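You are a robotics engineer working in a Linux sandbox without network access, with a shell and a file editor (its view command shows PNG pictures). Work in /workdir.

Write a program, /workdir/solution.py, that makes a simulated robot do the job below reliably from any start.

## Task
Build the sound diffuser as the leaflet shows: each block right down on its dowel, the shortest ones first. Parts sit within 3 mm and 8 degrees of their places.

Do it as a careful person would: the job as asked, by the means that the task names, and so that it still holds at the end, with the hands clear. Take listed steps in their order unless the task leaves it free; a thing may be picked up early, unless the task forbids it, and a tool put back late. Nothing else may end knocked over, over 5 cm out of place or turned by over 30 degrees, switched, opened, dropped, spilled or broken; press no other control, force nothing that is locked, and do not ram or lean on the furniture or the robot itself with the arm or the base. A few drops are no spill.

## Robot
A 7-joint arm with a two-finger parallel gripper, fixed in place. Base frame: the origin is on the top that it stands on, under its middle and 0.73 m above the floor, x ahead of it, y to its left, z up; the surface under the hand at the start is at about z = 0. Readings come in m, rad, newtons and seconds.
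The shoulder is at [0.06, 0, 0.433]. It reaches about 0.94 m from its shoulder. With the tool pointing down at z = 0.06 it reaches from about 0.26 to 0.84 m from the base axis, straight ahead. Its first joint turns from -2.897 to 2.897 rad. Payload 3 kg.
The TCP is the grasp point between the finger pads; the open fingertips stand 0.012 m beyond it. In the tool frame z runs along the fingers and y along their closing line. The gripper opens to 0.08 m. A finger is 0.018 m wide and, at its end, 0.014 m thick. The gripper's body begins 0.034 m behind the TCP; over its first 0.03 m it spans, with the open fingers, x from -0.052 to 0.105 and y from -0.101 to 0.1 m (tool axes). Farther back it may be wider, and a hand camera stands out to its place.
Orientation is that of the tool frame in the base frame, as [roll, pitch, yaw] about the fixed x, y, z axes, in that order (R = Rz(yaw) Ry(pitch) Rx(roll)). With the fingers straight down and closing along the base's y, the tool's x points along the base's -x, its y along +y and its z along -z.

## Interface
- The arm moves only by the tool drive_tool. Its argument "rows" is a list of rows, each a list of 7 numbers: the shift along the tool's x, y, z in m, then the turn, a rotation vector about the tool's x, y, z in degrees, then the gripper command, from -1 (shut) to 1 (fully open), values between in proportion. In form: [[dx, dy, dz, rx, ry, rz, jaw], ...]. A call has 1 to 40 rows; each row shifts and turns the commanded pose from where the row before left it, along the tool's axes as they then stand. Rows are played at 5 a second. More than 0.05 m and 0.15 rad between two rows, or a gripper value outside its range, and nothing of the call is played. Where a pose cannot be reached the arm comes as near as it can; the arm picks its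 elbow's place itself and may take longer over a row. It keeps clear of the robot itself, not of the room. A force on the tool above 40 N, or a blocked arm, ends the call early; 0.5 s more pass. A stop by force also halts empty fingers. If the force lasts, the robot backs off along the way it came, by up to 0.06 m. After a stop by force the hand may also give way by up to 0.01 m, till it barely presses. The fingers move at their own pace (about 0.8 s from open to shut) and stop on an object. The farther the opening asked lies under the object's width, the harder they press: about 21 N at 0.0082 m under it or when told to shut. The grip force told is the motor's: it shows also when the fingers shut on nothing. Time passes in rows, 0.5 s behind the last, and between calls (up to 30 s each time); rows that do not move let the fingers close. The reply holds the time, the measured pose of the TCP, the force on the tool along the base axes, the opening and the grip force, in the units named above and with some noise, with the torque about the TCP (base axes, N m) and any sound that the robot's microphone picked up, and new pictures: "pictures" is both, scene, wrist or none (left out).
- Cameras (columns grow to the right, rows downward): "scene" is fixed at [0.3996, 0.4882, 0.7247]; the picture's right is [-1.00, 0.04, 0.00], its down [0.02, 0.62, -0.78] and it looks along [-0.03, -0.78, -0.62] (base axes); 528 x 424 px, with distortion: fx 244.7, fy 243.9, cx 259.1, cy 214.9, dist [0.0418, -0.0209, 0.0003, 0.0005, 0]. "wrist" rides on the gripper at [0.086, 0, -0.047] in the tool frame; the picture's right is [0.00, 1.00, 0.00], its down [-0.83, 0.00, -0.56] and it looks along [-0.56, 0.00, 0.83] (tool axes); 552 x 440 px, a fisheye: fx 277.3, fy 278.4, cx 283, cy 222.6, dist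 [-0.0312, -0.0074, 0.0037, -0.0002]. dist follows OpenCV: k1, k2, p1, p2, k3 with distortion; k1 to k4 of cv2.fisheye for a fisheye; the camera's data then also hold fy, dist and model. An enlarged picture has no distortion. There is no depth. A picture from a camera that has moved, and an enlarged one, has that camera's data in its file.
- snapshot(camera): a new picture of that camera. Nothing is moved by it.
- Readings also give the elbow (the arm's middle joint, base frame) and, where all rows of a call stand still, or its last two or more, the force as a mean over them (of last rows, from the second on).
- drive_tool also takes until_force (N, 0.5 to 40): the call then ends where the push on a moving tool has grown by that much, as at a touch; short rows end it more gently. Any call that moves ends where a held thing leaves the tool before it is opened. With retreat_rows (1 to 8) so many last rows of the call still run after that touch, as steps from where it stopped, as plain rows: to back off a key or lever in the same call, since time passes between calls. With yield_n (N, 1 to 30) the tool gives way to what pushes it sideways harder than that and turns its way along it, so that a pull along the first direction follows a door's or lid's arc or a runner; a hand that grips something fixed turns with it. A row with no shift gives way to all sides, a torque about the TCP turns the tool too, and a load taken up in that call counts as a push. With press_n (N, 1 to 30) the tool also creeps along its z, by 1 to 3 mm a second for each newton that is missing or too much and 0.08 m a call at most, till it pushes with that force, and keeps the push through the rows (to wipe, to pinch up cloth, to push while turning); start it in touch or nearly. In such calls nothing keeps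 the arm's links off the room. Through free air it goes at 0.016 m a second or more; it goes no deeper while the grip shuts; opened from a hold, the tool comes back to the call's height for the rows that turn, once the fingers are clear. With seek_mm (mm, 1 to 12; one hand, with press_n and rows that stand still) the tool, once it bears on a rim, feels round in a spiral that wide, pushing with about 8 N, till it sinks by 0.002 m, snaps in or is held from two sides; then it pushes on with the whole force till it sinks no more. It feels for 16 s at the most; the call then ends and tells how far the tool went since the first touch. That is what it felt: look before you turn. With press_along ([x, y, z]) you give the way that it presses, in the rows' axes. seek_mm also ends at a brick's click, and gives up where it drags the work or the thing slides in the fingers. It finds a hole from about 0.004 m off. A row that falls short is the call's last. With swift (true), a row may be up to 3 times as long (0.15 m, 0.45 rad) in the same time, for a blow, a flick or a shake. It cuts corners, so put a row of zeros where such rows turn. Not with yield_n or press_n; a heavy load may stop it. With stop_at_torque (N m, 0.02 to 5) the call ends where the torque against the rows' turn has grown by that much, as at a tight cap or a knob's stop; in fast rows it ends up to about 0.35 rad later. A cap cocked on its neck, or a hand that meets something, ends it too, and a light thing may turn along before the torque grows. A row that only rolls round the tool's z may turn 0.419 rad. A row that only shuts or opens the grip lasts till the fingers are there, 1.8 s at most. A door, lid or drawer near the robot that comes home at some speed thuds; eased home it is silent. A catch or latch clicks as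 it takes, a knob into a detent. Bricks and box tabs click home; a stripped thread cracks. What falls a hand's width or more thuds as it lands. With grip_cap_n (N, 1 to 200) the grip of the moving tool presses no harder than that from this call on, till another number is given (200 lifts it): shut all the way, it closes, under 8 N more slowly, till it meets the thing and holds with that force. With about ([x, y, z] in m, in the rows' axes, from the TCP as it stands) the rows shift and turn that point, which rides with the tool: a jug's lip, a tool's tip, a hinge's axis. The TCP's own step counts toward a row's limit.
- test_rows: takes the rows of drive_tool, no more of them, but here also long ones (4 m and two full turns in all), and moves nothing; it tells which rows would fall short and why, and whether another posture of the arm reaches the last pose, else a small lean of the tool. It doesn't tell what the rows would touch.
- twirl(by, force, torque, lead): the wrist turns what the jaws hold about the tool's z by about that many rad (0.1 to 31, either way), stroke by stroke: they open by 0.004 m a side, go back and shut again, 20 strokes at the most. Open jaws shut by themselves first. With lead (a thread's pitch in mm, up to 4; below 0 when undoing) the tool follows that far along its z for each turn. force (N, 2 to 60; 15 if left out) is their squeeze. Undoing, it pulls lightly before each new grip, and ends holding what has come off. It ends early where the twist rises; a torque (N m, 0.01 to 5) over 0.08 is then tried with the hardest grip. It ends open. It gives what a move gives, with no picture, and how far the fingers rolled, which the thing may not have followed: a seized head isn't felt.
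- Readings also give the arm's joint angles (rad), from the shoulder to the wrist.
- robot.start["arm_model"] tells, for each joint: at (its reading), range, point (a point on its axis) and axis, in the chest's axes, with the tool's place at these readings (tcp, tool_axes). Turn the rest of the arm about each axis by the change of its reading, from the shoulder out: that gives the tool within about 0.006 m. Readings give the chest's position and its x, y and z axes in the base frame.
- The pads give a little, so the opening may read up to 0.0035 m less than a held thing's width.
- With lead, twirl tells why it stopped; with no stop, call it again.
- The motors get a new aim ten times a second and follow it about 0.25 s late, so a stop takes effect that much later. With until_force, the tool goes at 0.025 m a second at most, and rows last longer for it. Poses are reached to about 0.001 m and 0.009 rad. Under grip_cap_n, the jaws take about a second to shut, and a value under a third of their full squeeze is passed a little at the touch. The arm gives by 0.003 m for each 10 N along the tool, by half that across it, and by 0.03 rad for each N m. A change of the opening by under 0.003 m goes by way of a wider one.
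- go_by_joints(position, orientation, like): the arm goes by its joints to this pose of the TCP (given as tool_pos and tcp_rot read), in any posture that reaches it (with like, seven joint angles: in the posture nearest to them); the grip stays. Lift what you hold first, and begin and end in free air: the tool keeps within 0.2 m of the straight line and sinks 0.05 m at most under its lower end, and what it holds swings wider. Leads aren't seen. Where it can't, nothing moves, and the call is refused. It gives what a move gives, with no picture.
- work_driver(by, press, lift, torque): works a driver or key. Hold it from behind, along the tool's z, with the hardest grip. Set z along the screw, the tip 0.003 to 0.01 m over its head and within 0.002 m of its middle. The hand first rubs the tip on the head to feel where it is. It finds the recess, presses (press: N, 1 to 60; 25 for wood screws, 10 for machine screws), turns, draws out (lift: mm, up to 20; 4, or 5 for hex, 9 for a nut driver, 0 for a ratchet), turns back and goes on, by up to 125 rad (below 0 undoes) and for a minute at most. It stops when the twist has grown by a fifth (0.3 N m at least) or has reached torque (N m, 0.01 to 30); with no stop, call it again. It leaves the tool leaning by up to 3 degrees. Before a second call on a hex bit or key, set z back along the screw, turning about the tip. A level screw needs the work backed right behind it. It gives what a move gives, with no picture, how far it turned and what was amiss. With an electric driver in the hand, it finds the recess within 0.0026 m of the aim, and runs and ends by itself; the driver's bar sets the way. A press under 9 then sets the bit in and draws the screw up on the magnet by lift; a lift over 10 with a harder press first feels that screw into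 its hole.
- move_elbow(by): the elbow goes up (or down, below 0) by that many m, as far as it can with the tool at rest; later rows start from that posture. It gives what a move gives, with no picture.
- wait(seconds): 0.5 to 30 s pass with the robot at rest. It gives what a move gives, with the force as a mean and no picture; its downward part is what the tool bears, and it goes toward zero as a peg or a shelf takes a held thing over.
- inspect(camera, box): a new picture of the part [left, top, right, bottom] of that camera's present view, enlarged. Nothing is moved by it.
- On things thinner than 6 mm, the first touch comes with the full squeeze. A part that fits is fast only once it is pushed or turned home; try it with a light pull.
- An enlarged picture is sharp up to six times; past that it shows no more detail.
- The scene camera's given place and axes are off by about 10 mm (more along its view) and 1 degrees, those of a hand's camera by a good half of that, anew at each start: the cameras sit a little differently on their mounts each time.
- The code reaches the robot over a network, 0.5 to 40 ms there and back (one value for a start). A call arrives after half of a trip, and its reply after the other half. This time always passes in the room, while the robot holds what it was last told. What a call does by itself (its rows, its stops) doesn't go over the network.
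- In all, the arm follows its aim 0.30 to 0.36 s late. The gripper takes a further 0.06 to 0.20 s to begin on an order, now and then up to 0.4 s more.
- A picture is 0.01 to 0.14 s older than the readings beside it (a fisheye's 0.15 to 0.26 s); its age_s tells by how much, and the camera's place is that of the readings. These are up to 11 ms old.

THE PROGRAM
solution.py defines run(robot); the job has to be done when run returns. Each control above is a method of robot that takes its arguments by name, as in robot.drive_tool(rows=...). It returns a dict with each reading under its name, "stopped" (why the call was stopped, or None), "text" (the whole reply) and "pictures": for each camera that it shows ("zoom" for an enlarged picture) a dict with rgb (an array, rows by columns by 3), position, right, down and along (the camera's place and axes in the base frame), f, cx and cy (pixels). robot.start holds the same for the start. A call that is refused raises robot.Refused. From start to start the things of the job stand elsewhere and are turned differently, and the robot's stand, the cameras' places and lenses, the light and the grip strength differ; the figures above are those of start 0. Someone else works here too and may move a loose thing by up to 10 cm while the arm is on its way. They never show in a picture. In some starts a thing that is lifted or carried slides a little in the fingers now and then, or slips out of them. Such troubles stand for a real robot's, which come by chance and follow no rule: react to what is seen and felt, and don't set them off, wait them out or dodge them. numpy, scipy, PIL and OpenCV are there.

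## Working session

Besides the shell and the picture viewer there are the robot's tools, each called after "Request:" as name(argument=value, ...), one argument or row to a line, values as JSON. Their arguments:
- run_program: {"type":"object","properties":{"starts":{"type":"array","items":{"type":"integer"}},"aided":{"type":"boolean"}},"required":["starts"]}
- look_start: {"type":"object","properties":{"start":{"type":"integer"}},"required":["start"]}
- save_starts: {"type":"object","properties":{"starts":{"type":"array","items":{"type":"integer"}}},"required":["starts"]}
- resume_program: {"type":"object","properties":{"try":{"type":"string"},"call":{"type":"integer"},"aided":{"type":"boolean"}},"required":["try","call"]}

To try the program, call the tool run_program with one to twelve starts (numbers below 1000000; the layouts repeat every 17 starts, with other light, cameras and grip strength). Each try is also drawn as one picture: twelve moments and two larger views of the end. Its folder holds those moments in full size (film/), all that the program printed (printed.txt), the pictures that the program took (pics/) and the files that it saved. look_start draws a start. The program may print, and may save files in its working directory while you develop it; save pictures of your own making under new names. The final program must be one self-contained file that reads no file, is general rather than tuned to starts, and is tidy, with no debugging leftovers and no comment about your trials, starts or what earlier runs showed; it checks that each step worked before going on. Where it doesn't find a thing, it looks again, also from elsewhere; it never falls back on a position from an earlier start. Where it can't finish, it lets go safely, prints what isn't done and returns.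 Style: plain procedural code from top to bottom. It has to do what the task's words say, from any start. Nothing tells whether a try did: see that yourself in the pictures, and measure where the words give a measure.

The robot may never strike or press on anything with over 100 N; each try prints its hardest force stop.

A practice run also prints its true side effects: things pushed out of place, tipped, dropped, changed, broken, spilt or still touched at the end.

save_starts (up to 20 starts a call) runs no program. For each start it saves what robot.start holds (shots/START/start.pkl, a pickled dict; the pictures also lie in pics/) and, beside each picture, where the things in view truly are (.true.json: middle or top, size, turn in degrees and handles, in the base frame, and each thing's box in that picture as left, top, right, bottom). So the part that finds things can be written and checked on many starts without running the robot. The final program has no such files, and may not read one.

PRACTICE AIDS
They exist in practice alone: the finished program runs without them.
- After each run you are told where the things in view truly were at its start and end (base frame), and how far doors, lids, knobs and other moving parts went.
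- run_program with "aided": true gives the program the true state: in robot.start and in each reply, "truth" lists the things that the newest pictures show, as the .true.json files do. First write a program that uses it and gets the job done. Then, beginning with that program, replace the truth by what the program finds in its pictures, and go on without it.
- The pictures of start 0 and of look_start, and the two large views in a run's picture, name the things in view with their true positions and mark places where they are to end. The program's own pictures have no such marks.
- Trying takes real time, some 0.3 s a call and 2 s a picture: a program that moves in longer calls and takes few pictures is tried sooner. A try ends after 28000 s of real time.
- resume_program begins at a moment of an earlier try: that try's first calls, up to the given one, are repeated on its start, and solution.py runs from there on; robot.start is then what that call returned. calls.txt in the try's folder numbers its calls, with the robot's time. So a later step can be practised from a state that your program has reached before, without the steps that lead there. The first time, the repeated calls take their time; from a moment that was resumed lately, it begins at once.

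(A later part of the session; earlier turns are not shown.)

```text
truly, at the end (base frame, m): cream diffuser block middle [0.387, 0.247, 0.033], turned -45.0 degrees; cream diffuser block middle [0.274, 0.304, 0.033], turned -45.0 degrees; cream diffuser block middle [0.274, 0.248, 0.033], turned 135.0 degrees; teal diffuser block middle [0.33, 0.304, 0.046], turned 135.0 degrees; teal diffuser block middle [0.303, 0.219, 0.046], turned -135.0 degrees; teal diffuser block middle [0.218, 0.247, 0.046], turned -45.0 degrees; teal diffuser block middle [0.359, 0.219, 0.046], turned -45.0 degrees; orange diffuser block middle [-0.049, -0.297, 0.049], turned -132.0 degrees; orange diffuser block middle [0.001, -0.246, 0.049], turned -140.0 degrees; orange diffuser block middle [-0.052, -0.396, 0.049], turned -137.0 degrees; brown diffuser block middle [-0.001, -0.345, 0.062], turned -134.0 degrees; brown diffuser block middle [0.05, -0.294, 0.062], turned -137.0 degrees; brown diffuser block middle [-0.021, -0.451, 0.062], turned -171.0 degrees; brown diffuser block middle [0.047, -0.393, 0.062], turned -137.0 degrees; diffuser leaflet middle [0.46, -0.118, 0.148], turned -135.0 degrees; diffuser jig board middle [0.159, -0.185, 0.011], turned -135.0 degrees
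truly, parts that move: sliding door slides from 0 (shut) to 970 (open) mm: 970 at the start, 970 to 970 on the way, 970 at the end
  hole {-1: [1.0, 1.02, 1.01]} up 1.00
#532 t=1085 STOCK 14 [('brown', [-0.001, -0.345, 0.062], 'up 1.00 agrees 0.70', 'err [-0.3 -0.  -0.5] yaw 1.1 tilt 0/0.0'), ('orange', [-0.052, -0.396, 0.049], 'up 1.00 agrees 0.74', 'err [-0.2 -0.1  0. ] yaw 0.8 tilt 0/0.0')]
  plate [302.36 250.29] -45.14 agrees 0.00 of 0 
#541 t=1107 STOCK 14 []
Setback: a cream block is missing.
  route 4
  plate [302.2  247.26] -44.75 agrees 0.68 of 384 err [0.2 0.3 1. ] yaw 0.3 tilt 0/0.0
#553 t=1129 STOCK 14 []
  plate [302.39 247.44] -44.76 agrees 0.73 of 394 err [0.4 0.4 1. ] yaw 0.2 tilt 0/0.0
#562 t=1147 STOCK 14 []
  plate [302.15 247.29] -44.82 agrees 0.69 of 374 err [0.1 0.3 1. ] yaw 0.2 tilt 0/0.0
#571 t=1169 STOCK 14 []
  plate [301.32 247.36] -44.92 agrees 0.76 of 413 err [-0.7  0.4  1. ] yaw 0.1 tilt 0/0.0
  forget brown [0.023, -0.363, 0.062]
#580 t=1186 STOCK 13 []
  plate [301.41 247.7 ] -44.79 agrees 0.87 of 317 
#589 t=1204 STOCK 13 []
  plate [301.33 249.3 ] -44.90 agrees 0.91 of 120 
  forget orange [-0.052, -0.395, 0.049]
#598 t=1225 STOCK 12 []
  plate [301.33 249.3 ] -44.90 agrees 0.00 of 0 
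  hole {-1: [1.05, 1.01, 1.01]} up 1.00
  hole {-1: [1.0, 1.0, 1.0]} up 1.00
#607 t=1242 STOCK 14 [('brown', [-0.001, -0.345, 0.062], 'up 1.00 agrees 0.66', 'err [-0.4 -0.2 -0.5] yaw 0.9 tilt 0/0.0'), ('orange', [-0.052, -0.396, 0.049], 'up 1.00 agrees 0.73', 'err [-0.2 -0.4  0. ] yaw 1.1 tilt 0/0.0')]
  plate [301.33 249.3 ] -44.90 agrees 0.00 of 0 
#616 t=1262 STOCK 14 []
Setback: a cream block is missing.
  route 4
  #620 posture off by 0.20 [ 0.85  0.01 -0.02  2.73  0.16  0.51  1.81] [0.65 0.01 0.17 2.73 0.15 0.52 1.81]
  plate [302.38 247.54] -44.84 agrees 0.73 of 400 err [0.4 0.5 1. ] yaw 0.2 tilt 0/0.0
#628 t=1286 STOCK 14 []
  plate [302.57 247.3 ] -44.74 agrees 0.66 of 394 err [0.6 0.3 1. ] yaw 0.3 tilt 0/0.0
#637 t=1306 STOCK 14 []
  plate [302.4 247.2] -44.76 agrees 0.74 of 389 err [0.4 0.2 1. ] yaw 0.2 tilt 0/0.0
#646 t=1324 STOCK 14 []
  plate [301.62 247.29] -44.82 agrees 0.74 of 438 err [-0.4  0.3  1. ] yaw 0.2 tilt 0/0.0
#655 t=1343 STOCK 14 []
  plate [301.2  247.75] -44.81 agrees 0.82 of 381 
  hole {-1: [1.01, 0.96]} up 0.23
#665 t=1364 STOCK 15 [('cream', [0.227, -0.279, 0.187], 'up 0.23 agrees 0.41', 'err [ -47.  -526.5  153.9] yaw 4.5 tilt 0/76.4')]
Setback: no block can be gripped.
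Setback: no block can be gripped.
Not done: 1 cream, 4 orange, 4 brown blocks are not set.













































END #665 t=1364 built 6 cpu 284

start 3: the program ran to its end; ended at 4786 s after 1504 calls; force stops 0; side effects: none; picture: runs/018_start3/film.png
truly, at the start (base frame, m): cream diffuser block middle [0.322, 0.075, 0.024], turned -132.0 degrees; cream diffuser block middle [0.272, 0.024, 0.024], turned -136.0 degrees; cream diffuser block middle [0.221, -0.027, 0.024], turned -138.0 degrees; teal diffuser block middle [0.356, 0.016, 0.037], turned 138.0 degrees; teal diffuser block middle [0.32, -0.024, 0.037], turned -130.0 degrees; teal diffuser block middle [0.269, -0.075, 0.037], turned -133.0 degrees; teal diffuser block middle [0.419, -0.021, 0.037], turned -137.0 degrees; orange diffuser block middle [-0.049, -0.297, 0.049], turned -132.0 degrees; orange diffuser block middle [0.001, -0.246, 0.049], turned -140.0 degrees; orange diffuser block middle [-0.052, -0.396, 0.049], turned -137.0 degrees; brown diffuser block middle [-0.001, -0.345, 0.062], turned -134.0 degrees; brown diffuser block middle [0.049, -0.294, 0.062], turned -137.0 degrees; brown diffuser block middle [-0.004, -0.444, 0.062], turned -137.0 degrees; brown diffuser block middle [0.047, -0.393, 0.062], turned -137.0 degrees; diffuser leaflet middle [0.46, -0.118, 0.148], turned -135.0 degrees; iron heat dial middle [0.781, 0.315, 0.169], turned to 0.0 degrees (shut 0.0, open 270.0)
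truly, at the end (base frame, m): cream diffuser block middle [0.389, 0.245, 0.033], turned -135.0 degrees; cream diffuser block middle [0.276, 0.245, 0.033], turned 136.0 degrees; teal diffuser block middle [0.361, 0.216, 0.046], turned 135.0 degrees; teal diffuser block middle [0.304, 0.216, 0.046], turned -135.0 degrees; teal diffuser block middle [0.219, 0.245, 0.046], turned -44.0 degrees; teal diffuser block middle [0.333, 0.302, 0.046], turned -45.0 degrees; orange diffuser block middle [0.361, 0.273, 0.058], turned 45.0 degrees; orange diffuser block middle [0.304, 0.274, 0.058], turned 45.0 degrees; orange diffuser block middle [0.248, 0.274, 0.058], turned -45.0 degrees; orange diffuser block middle [0.304, 0.16, 0.058], turned -45.0 degrees; brown diffuser block middle [0.332, 0.188, 0.071], turned 45.0 degrees; brown diffuser block middle [0.248, 0.217, 0.071], turned 46.0 degrees; brown diffuser block middle [0.333, 0.245, 0.071], turned -45.0 degrees
truly, parts that move: iron heat dial turns from 0 (shut) to 270 (open) degrees: 0 at the start, 0 to 0 on the way, 0 at the end; sliding door slides from 0 (shut) to 970 (open) mm: 970 at the start, 970 to 970 on the way, 970 at the end
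re off by 0.21 [ 0.79 -0.01  0.02  2.71 -0.09  0.63 -3.59] [ 0.59 -0.01  0.22  2.71 -0.08  0.63 -3.6 ]
  forget cream [0.388, 0.247, 0.033]
#1380 t=4276 STOCK -1 []
  #1384 posture off by 0.16 [ 0.25  0.06  0.    2.73  0.02  0.27 -3.09] [ 0.09  0.06  0.15  2.73 -0.01  0.27 -3.08]
  hole {1: [1.0]} up 1.00
  hole {-1: [1.33, 1.15]} up 1.00
  hole {1: [1.02]} up -0.19
#1389 t=4322 STOCK 2 [('orange', [0.305, 0.16, 0.058], 'up 1.00 agrees 0.73', 'err [ 0.9  0.4 -0. ] yaw 1.0 tilt 0/0.0'), ('teal', [0.36, 0.218, 0.045], 'up 1.00 agrees 0.48', 'err [-0.5  1.9 -0.5] yaw 1.0 tilt 0/0.0'), ('cream', [0.393, 0.242, 0.039], 'up -0.19 agrees 0.51', 'err [ 4.1 -3.4  5.6] yaw -1.1 tilt 0/79.2')]
  #1390 posture off by 0.22 [-0.1  -0.03 -0.04  2.82  0.14  0.73  1.06] [ 0.11 -0.03 -0.26  2.81  0.14  0.74  1.07]
  forget teal [0.36, 0.218, 0.045]
  forget cream [0.393, 0.242, 0.039]
#1398 t=4339 STOCK 0 []
#1411 t=4388 STOCK 0 []
#1420 t=4436 STOCK 0 []
#1429 t=4482 STOCK 0 []
Setback: the plate cannot be found.
  forget orange [0.305, 0.16, 0.058]
  hole {-1: [1.11, 1.01, 1.29]} up 1.00
#1440 t=4513 STOCK 0 [('cream', [0.388, 0.247, 0.033], 'up 1.00 agrees 0.54', 'err [-0.7  1.7 -0. ] yaw 1.0 tilt 0/0.0')]
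  #1441 posture off by 0.17 [ 0.61 -0.02 -0.04  2.63  0.18  0.62 -2.93] [ 0.43 -0.02  0.14  2.63  0.18  0.62 -2.93]
  forget cream [0.388, 0.247, 0.033]
#1449 t=4562 STOCK -1 []
#1458 t=4608 STOCK -1 []
  hole {1: [1.41, 1.2]} up 1.00
  hole {1: [1.26, 1.39]} up 1.00
#1467 t=4629 STOCK 1 [('teal', [0.36, 0.218, 0.045], 'up 1.00 agrees 0.42', 'err [-0.5  1.9 -0.5] yaw 1.0 tilt 0/0.0'), ('cream', [0.388, 0.247, 0.033], 'up 1.00 agrees 0.69', 'err [-0.7  1.7 -0. ] yaw 1.0 tilt 0/0.0')]
  forget teal [0.36, 0.218, 0.045]
  forget cream [0.388, 0.247, 0.033]
  hole {1: [1.36]} up 0.40
  hole {-1: [1.0, 1.01]} up 1.00
#1476 t=4651 STOCK 1 [('brown', [0.328, 0.198, 0.11], 'up 0.40 agrees 0.46', 'err [-3.6 10.5 38.7] yaw -37.7 tilt 0/66.5'), ('orange', [0.305, 0.16, 0.058], 'up 1.00 agrees 0.96', 'err [ 0.9  0.4 -0. ] yaw 1.0 tilt 0/0.0')]
  forget brown [0.328, 0.198, 0.11]
  hole {} up -0.72
#1486 t=4694 STOCK 1 [('brown', [0.245, 0.228, 0.07], 'up -0.72 agrees 0.59', 'err [-3.4 10.6 -1.4] yaw -5.5 tilt 0/43.9')]
  hole {} up -0.72
#1495 t=4738 STOCK 1 []
  hole {} up -0.72
#1504 t=4786 STOCK 1 []
Setback: the plate cannot be found.
Not done: 3 cream, 4 teal, 3 orange, 4 brown blocks are not set.













































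END #1504 t=4786 built 1 cpu 3473

start 4: the program ran to its end; ended at 1548 s after 725 calls; force stops 0; side effects: dif brown2 on the floor; picture: runs/018_start4/film.png
truly, at the start (base frame, m): cream diffuser block middle [0.322, 0.075, 0.024], turned -132.0 degrees; cream diffuser block middle [0.272, 0.024, 0.024], turned -136.0 degrees; cream diffuser block middle [0.221, -0.027, 0.024], turned -138.0 degrees; teal diffuser block middle [0.371, 0.027, 0.037], turned -139.0 degrees; teal diffuser block middle [0.332, -0.028, 0.037], turned -8.0 degrees; teal diffuser block middle [0.269, -0.075, 0.037], turned -133.0 degrees; teal diffuser block middle [0.419, -0.021, 0.037], turned -137.0 degrees; orange diffuser block middle [-0.049, -0.297, 0.049], turned -132.0 degrees; orange diffuser block middle [0.001, -0.246, 0.049], turned -140.0 degrees; orange diffuser block middle [-0.052, -0.396, 0.049], turned -137.0 degrees; brown diffuser block middle [-0.001, -0.345, 0.062], turned -134.0 degrees; brown diffuser block middle [0.05, -0.294, 0.062], turned -137.0 degrees; brown diffuser block middle [-0.004, -0.444, 0.062], turned -137.0 degrees; brown diffuser block middle [0.047, -0.393, 0.062], turned -137.0 degrees; sliding door middle [0.325, -0.368, 0.311], slid to 0.97 (shut 0.0, open 0.97); diffuser leaflet middle [0.46, -0.118, 0.148], turned -135.0 degrees
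truly, at the end (base frame, m): cream diffuser block middle [0.386, 0.247, 0.033], turned -44.0 degrees; cream diffuser block middle [0.271, 0.3, 0.033], turned -43.0 degrees; cream diffuser block middle [0.274, 0.244, 0.033], turned 138.0 degrees; teal diffuser block middle [0.359, 0.218, 0.046], turned -133.0 degrees; teal diffuser block middle [0.303, 0.216, 0.046], turned 46.0 degrees; teal diffuser block middle [0.217, 0.242, 0.046], turned -43.0 degrees; teal diffuser block middle [0.328, 0.302, 0.046], turned -43.0 degrees; orange diffuser block middle [0.357, 0.275, 0.058], turned 46.0 degrees; orange diffuser block middle [0.301, 0.273, 0.058], turned 47.0 degrees; orange diffuser block middle [0.244, 0.271, 0.058], turned -43.0 degrees; orange diffuser block middle [0.305, 0.16, 0.058], turned -133.0 degrees; brown diffuser block middle [0.331, 0.189, 0.071], turned 46.0 degrees; brown diffuser block middle [-0.41, 0.86, -0.691], turned 87.0 degrees; brown diffuser block middle [0.299, 0.329, 0.071], turned 47.0 degrees; brown diffuser block middle [0.33, 0.245, 0.071], turned -43.0 degrees; diffuser back plate middle [0.302, 0.245, 0.017], turned -43.0 degrees
truly, parts that move: sliding door slides from 0 (shut) to 970 (open) mm: 970 at the start, 970 to 970 on the way, 970 at the end
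thing moved
  route None
  route None
  route None
  route None
  route None
Setback: no clear route was found.
#706 t=1334 SET DOWN [0.05, -0.336, 0.062]
#707 REFUSED go_by_joints it found no way there; nothing moved
  route None
  route 7
#708 REFUSED go_by_joints it found no way there; nothing moved
  route 7
#709 REFUSED go_by_joints it found no way there; nothing moved
  route None
  route 6
#710 REFUSED go_by_joints it found no way there; nothing moved
Setback: no clear route was found.
#710 t=1334 SET DOWN [0.05, -0.336, 0.062]
  route 4
#711 REFUSED go_by_joints it found no way there; nothing moved
  route None
  route 8
#713 REFUSED go_by_joints it found no way there; nothing moved
  route None
  route None
  route None
Setback: no clear route was found.
#713 t=1432 SET DOWN [0.488, 0.16, 0.052]
  route 4
#715 REFUSED go_by_joints it found no way there; nothing moved
  route None
  route None
  route None
  route None
  route None
Setback: no clear route was found.
#715 t=1448 SET DOWN [0.488, 0.16, 0.052]
  route 4
#716 REFUSED go_by_joints it found no way there; nothing moved
  route None
  route None
  route None
  route 8
#718 REFUSED go_by_joints it found no way there; nothing moved
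  route None
Setback: no clear route was found.
#718 t=1490 SET DOWN [0.488, 0.16, 0.052]
#719 REFUSED go_by_joints it found no way there; nothing moved
  route None
  route None
  route None
  route None
  route None
Setback: no clear route was found.
#719 t=1490 SET DOWN [0.488, 0.16, 0.052]
  route 5
#721 REFUSED go_by_joints it found no way there; nothing moved
  route None
  route None
  route None
  route None
  route None
Setback: no clear route was found.
  #722 drive_tool z=0.2533 w=0.0374 F=[0.1, 0.6, -1.0]:  [('out of reach, approached as far as the arm can', "row 18 (row 18: the arm would meet the robot's body; short by 0.003 m and 0.0 rad)")]
  #723 drive_tool z=0.2534 w=0.0374 F=[0.7, 1.1, 0.0]:  [('out of reach, approached as far as the arm can', "row 1 (row 1: the arm would meet the robot's body; short by 0.003 m and 0.0 rad)")]
  #724 drive_tool z=0.2533 w=0.0374 F=[0.1, 0.4, -1.2]:  [('out of reach, approached as far as the arm can', "row 3 (row 3: the arm would meet the robot's body; short by 0.003 m and 0.0 rad)")]
  let go #724 t=1547 bottom 156.7
  #725 drive_tool z=0.2533 w=0.0516 F=[-1.1, 0.0, 0.8]:  [('heard', 'thud, thud')]
Not done: 1 brown blocks are not set.













































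END #725 t=1548 built 14 cpu 418

start 7: the program ran to its end; ended at 210 s after 101 calls; force stops 0; side effects: none; picture: runs/018_start7/film.png
truly, at the start (base frame, m): cream diffuser block middle [0.322, 0.075, 0.024], turned -132.0 degrees; cream diffuser block middle [0.272, 0.024, 0.024], turned -136.0 degrees; cream diffuser block middle [0.221, -0.027, 0.024], turned -138.0 degrees; teal diffuser block middle [0.371, 0.027, 0.037], turned -139.0 degrees; teal diffuser block middle [0.32, -0.024, 0.037], turned -130.0 degrees; teal diffuser block middle [0.269, -0.075, 0.037], turned -133.0 degrees; teal diffuser block middle [0.419, -0.021, 0.037], turned -137.0 degrees; orange diffuser block middle [-0.049, -0.297, 0.049], turned -132.0 degrees; orange diffuser block middle [0.001, -0.246, 0.049], turned -140.0 degrees; orange diffuser block middle [-0.052, -0.396, 0.049], turned -137.0 degrees; brown diffuser block middle [-0.001, -0.345, 0.062], turned -134.0 degrees; brown diffuser block middle [0.05, -0.294, 0.062], turned -137.0 degrees; brown diffuser block middle [-0.059, -0.472, 0.062], turned -27.0 degrees; brown diffuser block middle [0.047, -0.393, 0.062], turned -137.0 degrees; diffuser leaflet middle [0.46, -0.118, 0.148], turned -135.0 degrees; iron heat dial middle [0.781, 0.315, 0.169], turned to 0.0 degrees (shut 0.0, open 270.0)
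truly, at the end (base frame, m): cream diffuser block middle [0.322, 0.075, 0.024], turned -132.0 degrees; cream diffuser block middle [0.272, 0.024, 0.024], turned -136.0 degrees; cream diffuser block middle [0.221, -0.027, 0.024], turned -138.0 degrees; teal diffuser block middle [0.371, 0.027, 0.037], turned -139.0 degrees; teal diffuser block middle [0.32, -0.024, 0.037], turned -130.0 degrees; teal diffuser block middle [0.269, -0.075, 0.037], turned -133.0 degrees; teal diffuser block middle [0.419, -0.021, 0.037], turned -137.0 degrees; orange diffuser block middle [-0.1, -0.348, 0.049], turned -138.0 degrees; orange diffuser block middle [-0.049, -0.297, 0.049], turned -132.0 degrees; orange diffuser block middle [0.001, -0.246, 0.049], turned -140.0 degrees; orange diffuser block middle [-0.052, -0.396, 0.049], turned -137.0 degrees; brown diffuser block middle [-0.001, -0.345, 0.062], turned -134.0 degrees; brown diffuser block middle [0.05, -0.294, 0.062], turned -137.0 degrees; brown diffuser block middle [-0.059, -0.472, 0.062], turned -27.0 degrees; brown diffuser block middle [0.047, -0.393, 0.062], turned -137.0 degrees; diffuser back plate middle [0.173, -0.182, 0.038], turned -134.0 degrees
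truly, parts that move: iron heat dial turns from 0 (shut) to 270 (open) degrees: 0 at the start, 0 to 0 on the way, 0 at the end; sliding door slides from 0 (shut) to 970 (open) mm: 970 at the start, 970 to 970 on the way, 970 at the end
#37 t=55 SURVEY 15 blocks; mount [ 1.91 -2.88  1.45] [-0.02 -0.54 -0.24] min agrees 0.55
  plate [ 159.14 -184.28] -134.90 agrees 0.86 of 165 err [0.1 0.7 1. ] yaw 0.1 tilt 0/0.0
  before grip err [0.1 0.7 1. ] yaw 0.1 tilt 0/0.0 agrees 0.86
  #48 drive_tool z=0.0654 w=0.0456 F=[-3.5, -2.1, 3.1]: stopped in row 6: touch 
  #49 drive_tool z=0.0647 w=0.0002 F=[-0.1, -0.7, 1.7]: stopped in row 1: touch 
Setback: the plate part slipped out of the fingers.
#59 t=113 STOCK 15 [('plate', [0.172, -0.189, 0.039], 'up 1.00 agrees 0.71', 'err [ 0.5 -0.2  0.8] yaw -0.1 tilt 0/0.1')]
  plate [ 171.79 -189.09] -142.05 agrees 0.86 of 175 err [ 0.8 -0.1  0.8] yaw -0.0 tilt 0/0.1
  #65 drive_tool z=0.0543 w=0.0780 F=[0.0, -0.4, 0.1]: stopped in row 12: touch 
Setback: the hand met something on its way.
  plate [ 171.4  -188.89] -142.15 agrees 0.73 of 615 err [0.4 0.1 0.8] yaw -0.2 tilt 0/0.1
#75 t=146 STOCK 15 []
  plate [ 171.7  -189.18] -142.10 agrees 0.89 of 174 err [ 0.7 -0.2  0.8] yaw -0.1 tilt 0/0.1
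  before grip err [ 0.7 -0.2  0.8] yaw -0.1 tilt 0/0.1 agrees 0.89
  #84 drive_tool z=0.0677 w=0.0641 F=[0.1, -0.2, -3.4]: stopped in row 7: touch 
  let go #86 t=171 bottom 23.6
Setback: the plate met something on its way out.
  plate [ 172.84 -186.52] -139.15 agrees 0.47 of 175 err [ 0.8 -0.5  3.6] yaw -0.1 tilt 0/0.2
  before grip err [ 0.8 -0.5  3.6] yaw -0.1 tilt 0/0.2 agrees 0.47
  #97 drive_tool z=0.0699 w=0.0639 F=[0.2, 0.9, -3.4]: stopped in row 8: touch 
  #99 drive_tool z=0.0583 w=0.0639 F=[0.8, -0.7, -3.5]: stopped in row 8: touch 
  let go #99 t=202 bottom 24.1
Setback: the plate met something on its way out.
Setback: the plate has no way out.
Setback: the plate has no way out.
Setback: the plate has no way out.
Setback: the plate has no way out.
Setback: the plate has no way out.
Setback: the plate has no way out.
Setback: the plate has no way out.
Not done: 3 cream, 4 teal, 4 orange, 4 brown blocks are not set.













































END #101 t=210 built 0 cpu 43

start 8: the program ran to its end; ended at 1209 s after 605 calls; force stops 0; side effects: none; picture: runs/018_start8/film.png
truly, at the start (base frame, m): cream diffuser block middle [0.322, 0.075, 0.024], turned -132.0 degrees; cream diffuser block middle [0.272, 0.024, 0.024], turned -136.0 degrees; cream diffuser block middle [0.221, -0.027, 0.024], turned -138.0 degrees; teal diffuser block middle [0.371, 0.027, 0.037], turned -139.0 degrees; teal diffuser block middle [0.339, -0.024, 0.037], turned 21.0 degrees; teal diffuser block middle [0.269, -0.075, 0.037], turned -133.0 degrees; teal diffuser block middle [0.429, 0.003, 0.037], turned 113.0 degrees; orange diffuser block middle [-0.049, -0.297, 0.049], turned -132.0 degrees; orange diffuser block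 middle [0.001, -0.246, 0.049], turned -140.0 degrees; orange diffuser block middle [-0.052, -0.396, 0.049], turned -137.0 degrees; brown diffuser block middle [-0.001, -0.345, 0.062], turned -134.0 degrees; brown diffuser block middle [0.05, -0.294, 0.062], turned -137.0 degrees; brown diffuser block middle [-0.004, -0.444, 0.062], turned -137.0 degrees; brown diffuser block middle [0.047, -0.393, 0.062], turned -137.0 degrees; diffuser leaflet middle [0.46, -0.118, 0.148], turned -135.0 degrees; sliding door middle [0.325, -0.368, 0.311], slid to 0.97 (shut 0.0, open 0.97)
truly, at the end (base frame, m): cream diffuser block middle [0.389, 0.243, 0.033], turned -46.0 degrees; cream diffuser block middle [0.277, 0.301, 0.033], turned -45.0 degrees; cream diffuser block middle [0.276, 0.245, 0.033], turned 134.0 degrees; teal diffuser block middle [0.304, 0.216, 0.046], turned -136.0 degrees; teal diffuser block middle [0.361, 0.216, 0.046], turned 44.0 degrees; teal diffuser block middle [0.219, 0.245, 0.046], turned -45.0 degrees; teal diffuser block middle [0.333, 0.3, 0.046], turned 135.0 degrees; orange diffuser block middle [0.361, 0.272, 0.058], turned 44.0 degrees; orange diffuser block middle [-0.049, -0.297, 0.049], turned -132.0 degrees; orange diffuser block middle [0.001, -0.246, 0.049], turned -140.0 degrees; orange diffuser block middle [-0.052, -0.396, 0.049], turned -137.0 degrees; brown diffuser block middle [-0.001, -0.345, 0.062], turned -134.0 degrees; brown diffuser block middle [0.05, -0.294, 0.062], turned -137.0 degrees; brown diffuser block middle [-0.004, -0.444, 0.062], turned -137.0 degrees; brown diffuser block middle [0.047, -0.393, 0.062], turned -137.0 degrees; diffuser back plate middle [0.304, 0.244, 0.017], turned -46.0 degrees
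truly, parts that move: sliding door slides from 0 (shut) to 970 (open) mm: 970 at the start, 970 to 970 on the way, 970 at the end
0.317, 0.062]
  forget cream [0.275, 0.244, 0.033]
#473 t=923 STOCK 12 []
  #474 posture off by 0.22 [-0.04 -0.04  0.07  2.85 -0.21  0.78  0.4 ] [ 0.18 -0.04 -0.15  2.85 -0.22  0.78  0.41]
  plate [303.05 244.69] -45.41 agrees 0.82 of 449 
#482 t=945 STOCK 12 []
  plate [302.2  245.91] -45.32 agrees 0.87 of 108 
  forget orange [-0.051, -0.397, 0.049]
  hole {} up -1.00
#492 t=964 STOCK 12 [('brown', [0.004, -0.341, 0.062], 'up -1.00 agrees 0.41', 'err [ 4.8  3.6 -0.5] yaw 22.8 tilt 0/0.0')]
  #499 posture off by 0.19 [-1.75 -0.08 -0.02  2.72  0.08  0.68 -1.85] [-1.57 -0.09 -0.21  2.72  0.05  0.68 -1.83]
  plate [301.85 242.67] -44.62 agrees 1.00 of 47 
  hole {-1: [1.01, 0.99, 0.98]} up 1.00
  hole {1: [1.0, 1.0, 1.0]} up 1.00
  hole {-1: [0.95]} up 0.10
#501 t=980 STOCK 14 [('orange', [-0.052, -0.396, 0.049], 'up 1.00 agrees 0.87', 'err [-0.3 -0.3  0. ] yaw 0.6 tilt 0/0.0'), ('cream', [-0.145, -0.424, 0.205], 'up 0.10 agrees 0.51', 'err [-421.  -668.5  171.6] yaw 39.2 tilt 0/84.5')]
  plate [301.85 242.67] -44.62 agrees 0.00 of 0 
  forget cream [-0.145, -0.424, 0.205]
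#513 t=1001 STOCK 13 []
Setback: a cream block is missing.
  route 4
  plate [304.06 244.16] -45.17 agrees 0.64 of 372 err [0.1 0.2 1. ] yaw 0.8 tilt 0/0.0
  hole {1: [1.03, 1.04]} up 1.00
#525 t=1028 STOCK 14 [('cream', [0.276, 0.244, 0.033], 'up 1.00 agrees 0.83', 'err [-0.2 -0.8 -0. ] yaw 0.8 tilt 0/0.0')]
  plate [304.55 244.14] -45.34 agrees 0.72 of 384 err [0.5 0.1 1. ] yaw 0.7 tilt 0/0.0
#534 t=1044 STOCK 14 []
  plate [304.06 244.05] -45.26 agrees 0.75 of 376 err [0.1 0.  1. ] yaw 0.7 tilt 0/0.0
#543 t=1061 STOCK 14 []
  plate [303.17 243.72] -45.29 agrees 0.77 of 378 
#552 t=1079 STOCK 14 []
  plate [302.92 244.61] -45.40 agrees 0.86 of 301 
  forget cream [0.275, 0.245, 0.033]
#561 t=1094 STOCK 13 []
  plate [302.81 246.12] -45.17 agrees 0.87 of 174 
  hole {} up -0.45
#572 t=1115 STOCK 14 [('cream', [0.27, 0.262, 0.044], 'up -0.45 agrees 0.56', 'err [-6.4 17.3 11.2] yaw 2.8 tilt 0/63.3')]
  plate [301.71 246.88] -45.30 agrees 0.82 of 148 
  hole {} up -0.45
#581 t=1131 STOCK 14 []
  plate [301.71 246.88] -45.30 agrees 0.00 of 0 
  hole {} up -0.45
#590 t=1151 STOCK 14 []
#591 REFUSED go_by_joints it found no way there; nothing moved
  route 7
  hole {} up -0.45
Setback: no block can be gripped.
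  hole {} up -0.45
Setback: no block can be gripped.
Not done: 2 cream, 3 orange, 4 brown blocks are not set.













































END #605 t=1209 built 6 cpu 223

start 10: the program ran to its end; ended at 1177 s after 592 calls; force stops 0; side effects: none; picture: runs/018_start10/film.png
truly, at the start (base frame, m): cream diffuser block middle [0.322, 0.075, 0.024], turned -132.0 degrees; cream diffuser block middle [0.272, 0.024, 0.024], turned -136.0 degrees; cream diffuser block middle [0.221, -0.027, 0.024], turned -138.0 degrees; teal diffuser block middle [0.371, 0.027, 0.037], turned -139.0 degrees; teal diffuser block middle [0.32, -0.024, 0.037], turned -130.0 degrees; teal diffuser block middle [0.269, -0.075, 0.037], turned -133.0 degrees; teal diffuser block middle [0.419, -0.021, 0.037], turned -137.0 degrees; orange diffuser block middle [-0.1, -0.348, 0.049], turned -138.0 degrees; orange diffuser block middle [-0.049, -0.297, 0.049], turned -132.0 degrees; orange diffuser block middle [0.001, -0.246, 0.049], turned -140.0 degrees; orange diffuser block middle [-0.052, -0.396, 0.049], turned -137.0 degrees; brown diffuser block middle [-0.001, -0.345, 0.062], turned -134.0 degrees; brown diffuser block middle [0.049, -0.294, 0.062], turned -137.0 degrees; brown diffuser block middle [-0.004, -0.444, 0.062], turned -137.0 degrees; brown diffuser block middle [0.047, -0.393, 0.062], turned -137.0 degrees; sliding door middle [0.324, -0.368, 0.311], slid to 0.97 (shut 0.0, open 0.97)
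truly, at the end (base frame, m): cream diffuser block middle [0.391, 0.246, 0.033], turned -135.0 degrees; cream diffuser block middle [0.277, 0.302, 0.033], turned -45.0 degrees; cream diffuser block middle [0.278, 0.245, 0.033], turned 136.0 degrees; teal diffuser block middle [0.363, 0.218, 0.046], turned -135.0 degrees; teal diffuser block middle [0.306, 0.217, 0.046], turned -135.0 degrees; teal diffuser block middle [0.221, 0.245, 0.046], turned -44.0 degrees; teal diffuser block middle [0.334, 0.302, 0.046], turned -44.0 degrees; orange diffuser block middle [0.363, 0.274, 0.058], turned 45.0 degrees; orange diffuser block middle [-0.049, -0.297, 0.049], turned -132.0 degrees; orange diffuser block middle [0.001, -0.246, 0.049], turned -140.0 degrees; orange diffuser block middle [-0.052, -0.396, 0.049], turned -137.0 degrees; brown diffuser block middle [-0.001, -0.345, 0.062], turned -134.0 degrees; brown diffuser block middle [0.049, -0.294, 0.062], turned -137.0 degrees; brown diffuser block middle [-0.004, -0.444, 0.062], turned -137.0 degrees; brown diffuser block middle [0.047, -0.393, 0.062], turned -137.0 degrees; sliding door middle [0.324, -0.368, 0.311], slid to 0.97 (shut 0.0, open 0.97)
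truly, parts that move: sliding door slides from 0 (shut) to 970 (open) mm: 970 at the start, 970 to 970 on the way, 970 at the end
 446 
#480 t=959 STOCK 12 []
  plate [307.48 245.51] -45.01 agrees 0.80 of 384 
  forget cream [0.279, 0.246, 0.033]
  hole {} up -0.99
#489 t=977 STOCK 12 [('orange', [0.003, -0.243, 0.051], 'up -0.99 agrees 0.68', 'err [2.4 3.5 1.8] yaw -1.1 tilt 0/5.8')]
  plate [308.32 243.62] -46.18 agrees 0.81 of 44 
  forget orange [-0.041, -0.382, 0.049]
  hole {-1: [1.05, 1.04]} up 0.99
#499 t=996 STOCK 11 []
  plate [308.32 243.62] -46.18 agrees 0.95 of 19 
  hole {-1: [1.03, 0.99, 1.02]} up 1.00
  hole {1: [1.06, 1.0, 1.0]} up 1.00
  hole {} up -0.04
#508 t=1017 STOCK 14 [('brown', [-0.002, -0.345, 0.062], 'up 1.00 agrees 0.77', 'err [-0.6  0.  -0.5] yaw 0.7 tilt 0/0.0'), ('orange', [-0.053, -0.396, 0.049], 'up 1.00 agrees 0.83', 'err [-0.9  0.2  0. ] yaw 0.2 tilt 0/0.0'), ('cream', [-0.077, -0.723, 0.039], 'up -0.04 agrees 0.51', 'err [-354.5 -968.4    6.1] yaw 8.5 tilt 0/87.7')]
  plate [308.32 243.62] -46.18 agrees 0.00 of 0 
  forget cream [-0.077, -0.723, 0.039]
#517 t=1037 STOCK 13 []
Setback: a cream block is missing.
  route 4
  plate [306.32 245.45] -44.92 agrees 0.68 of 394 err [0.3 0.5 1. ] yaw 0.1 tilt 0/0.0
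#529 t=1061 STOCK 13 []
  #533 posture off by 0.23 [ 0.8  -0.01 -0.03  2.68  0.13  0.61  1.84] [ 0.57 -0.01  0.2   2.68  0.13  0.62  1.84]
  plate [306.29 245.36] -44.92 agrees 0.65 of 375 err [0.3 0.4 1. ] yaw 0.1 tilt 0/0.0
  hole {1: [1.05, 1.04]} up 1.00
#538 t=1079 STOCK 14 [('cream', [0.278, 0.245, 0.033], 'up 1.00 agrees 0.81', 'err [ 0.   0.3 -0. ] yaw -0.9 tilt 0/0.0')]
  plate [306.24 245.31] -44.96 agrees 0.62 of 378 err [0.2 0.3 1. ] yaw 0.0 tilt 0/0.0
#547 t=1093 STOCK 14 []
  plate [306.63 246.11] -45.03 agrees 0.75 of 425 
#556 t=1110 STOCK 14 []
  plate [307.58 245.26] -45.00 agrees 0.83 of 342 
  forget cream [0.279, 0.245, 0.033]
  hole {1: [1.22]} up 0.77
#565 t=1128 STOCK 14 [('cream', [0.275, 0.273, 0.048], 'up 0.77 agrees 0.47', 'err [-3.5 27.7 15.4] yaw -30.9 tilt 0/39.5')]
  plate [306.59 244.12] -45.15 agrees 0.80 of 166 
#574 t=1144 STOCK 14 []
  plate [303.51 238.9 ] -45.71 agrees 0.42 of 62 
#583 t=1158 STOCK 14 []
  plate [303.51 238.9 ] -45.71 agrees 0.00 of 0 
#592 t=1177 STOCK 14 []
Setback: no block can be gripped.
Setback: no block can be gripped.
Setback: no block can be gripped.
Setback: no block can be gripped.
Setback: no block can be gripped.
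Setback: no block can be gripped.
Not done: 2 cream, 3 orange, 4 brown blocks are not set.













































END #592 t=1177 built 6 cpu 320
```

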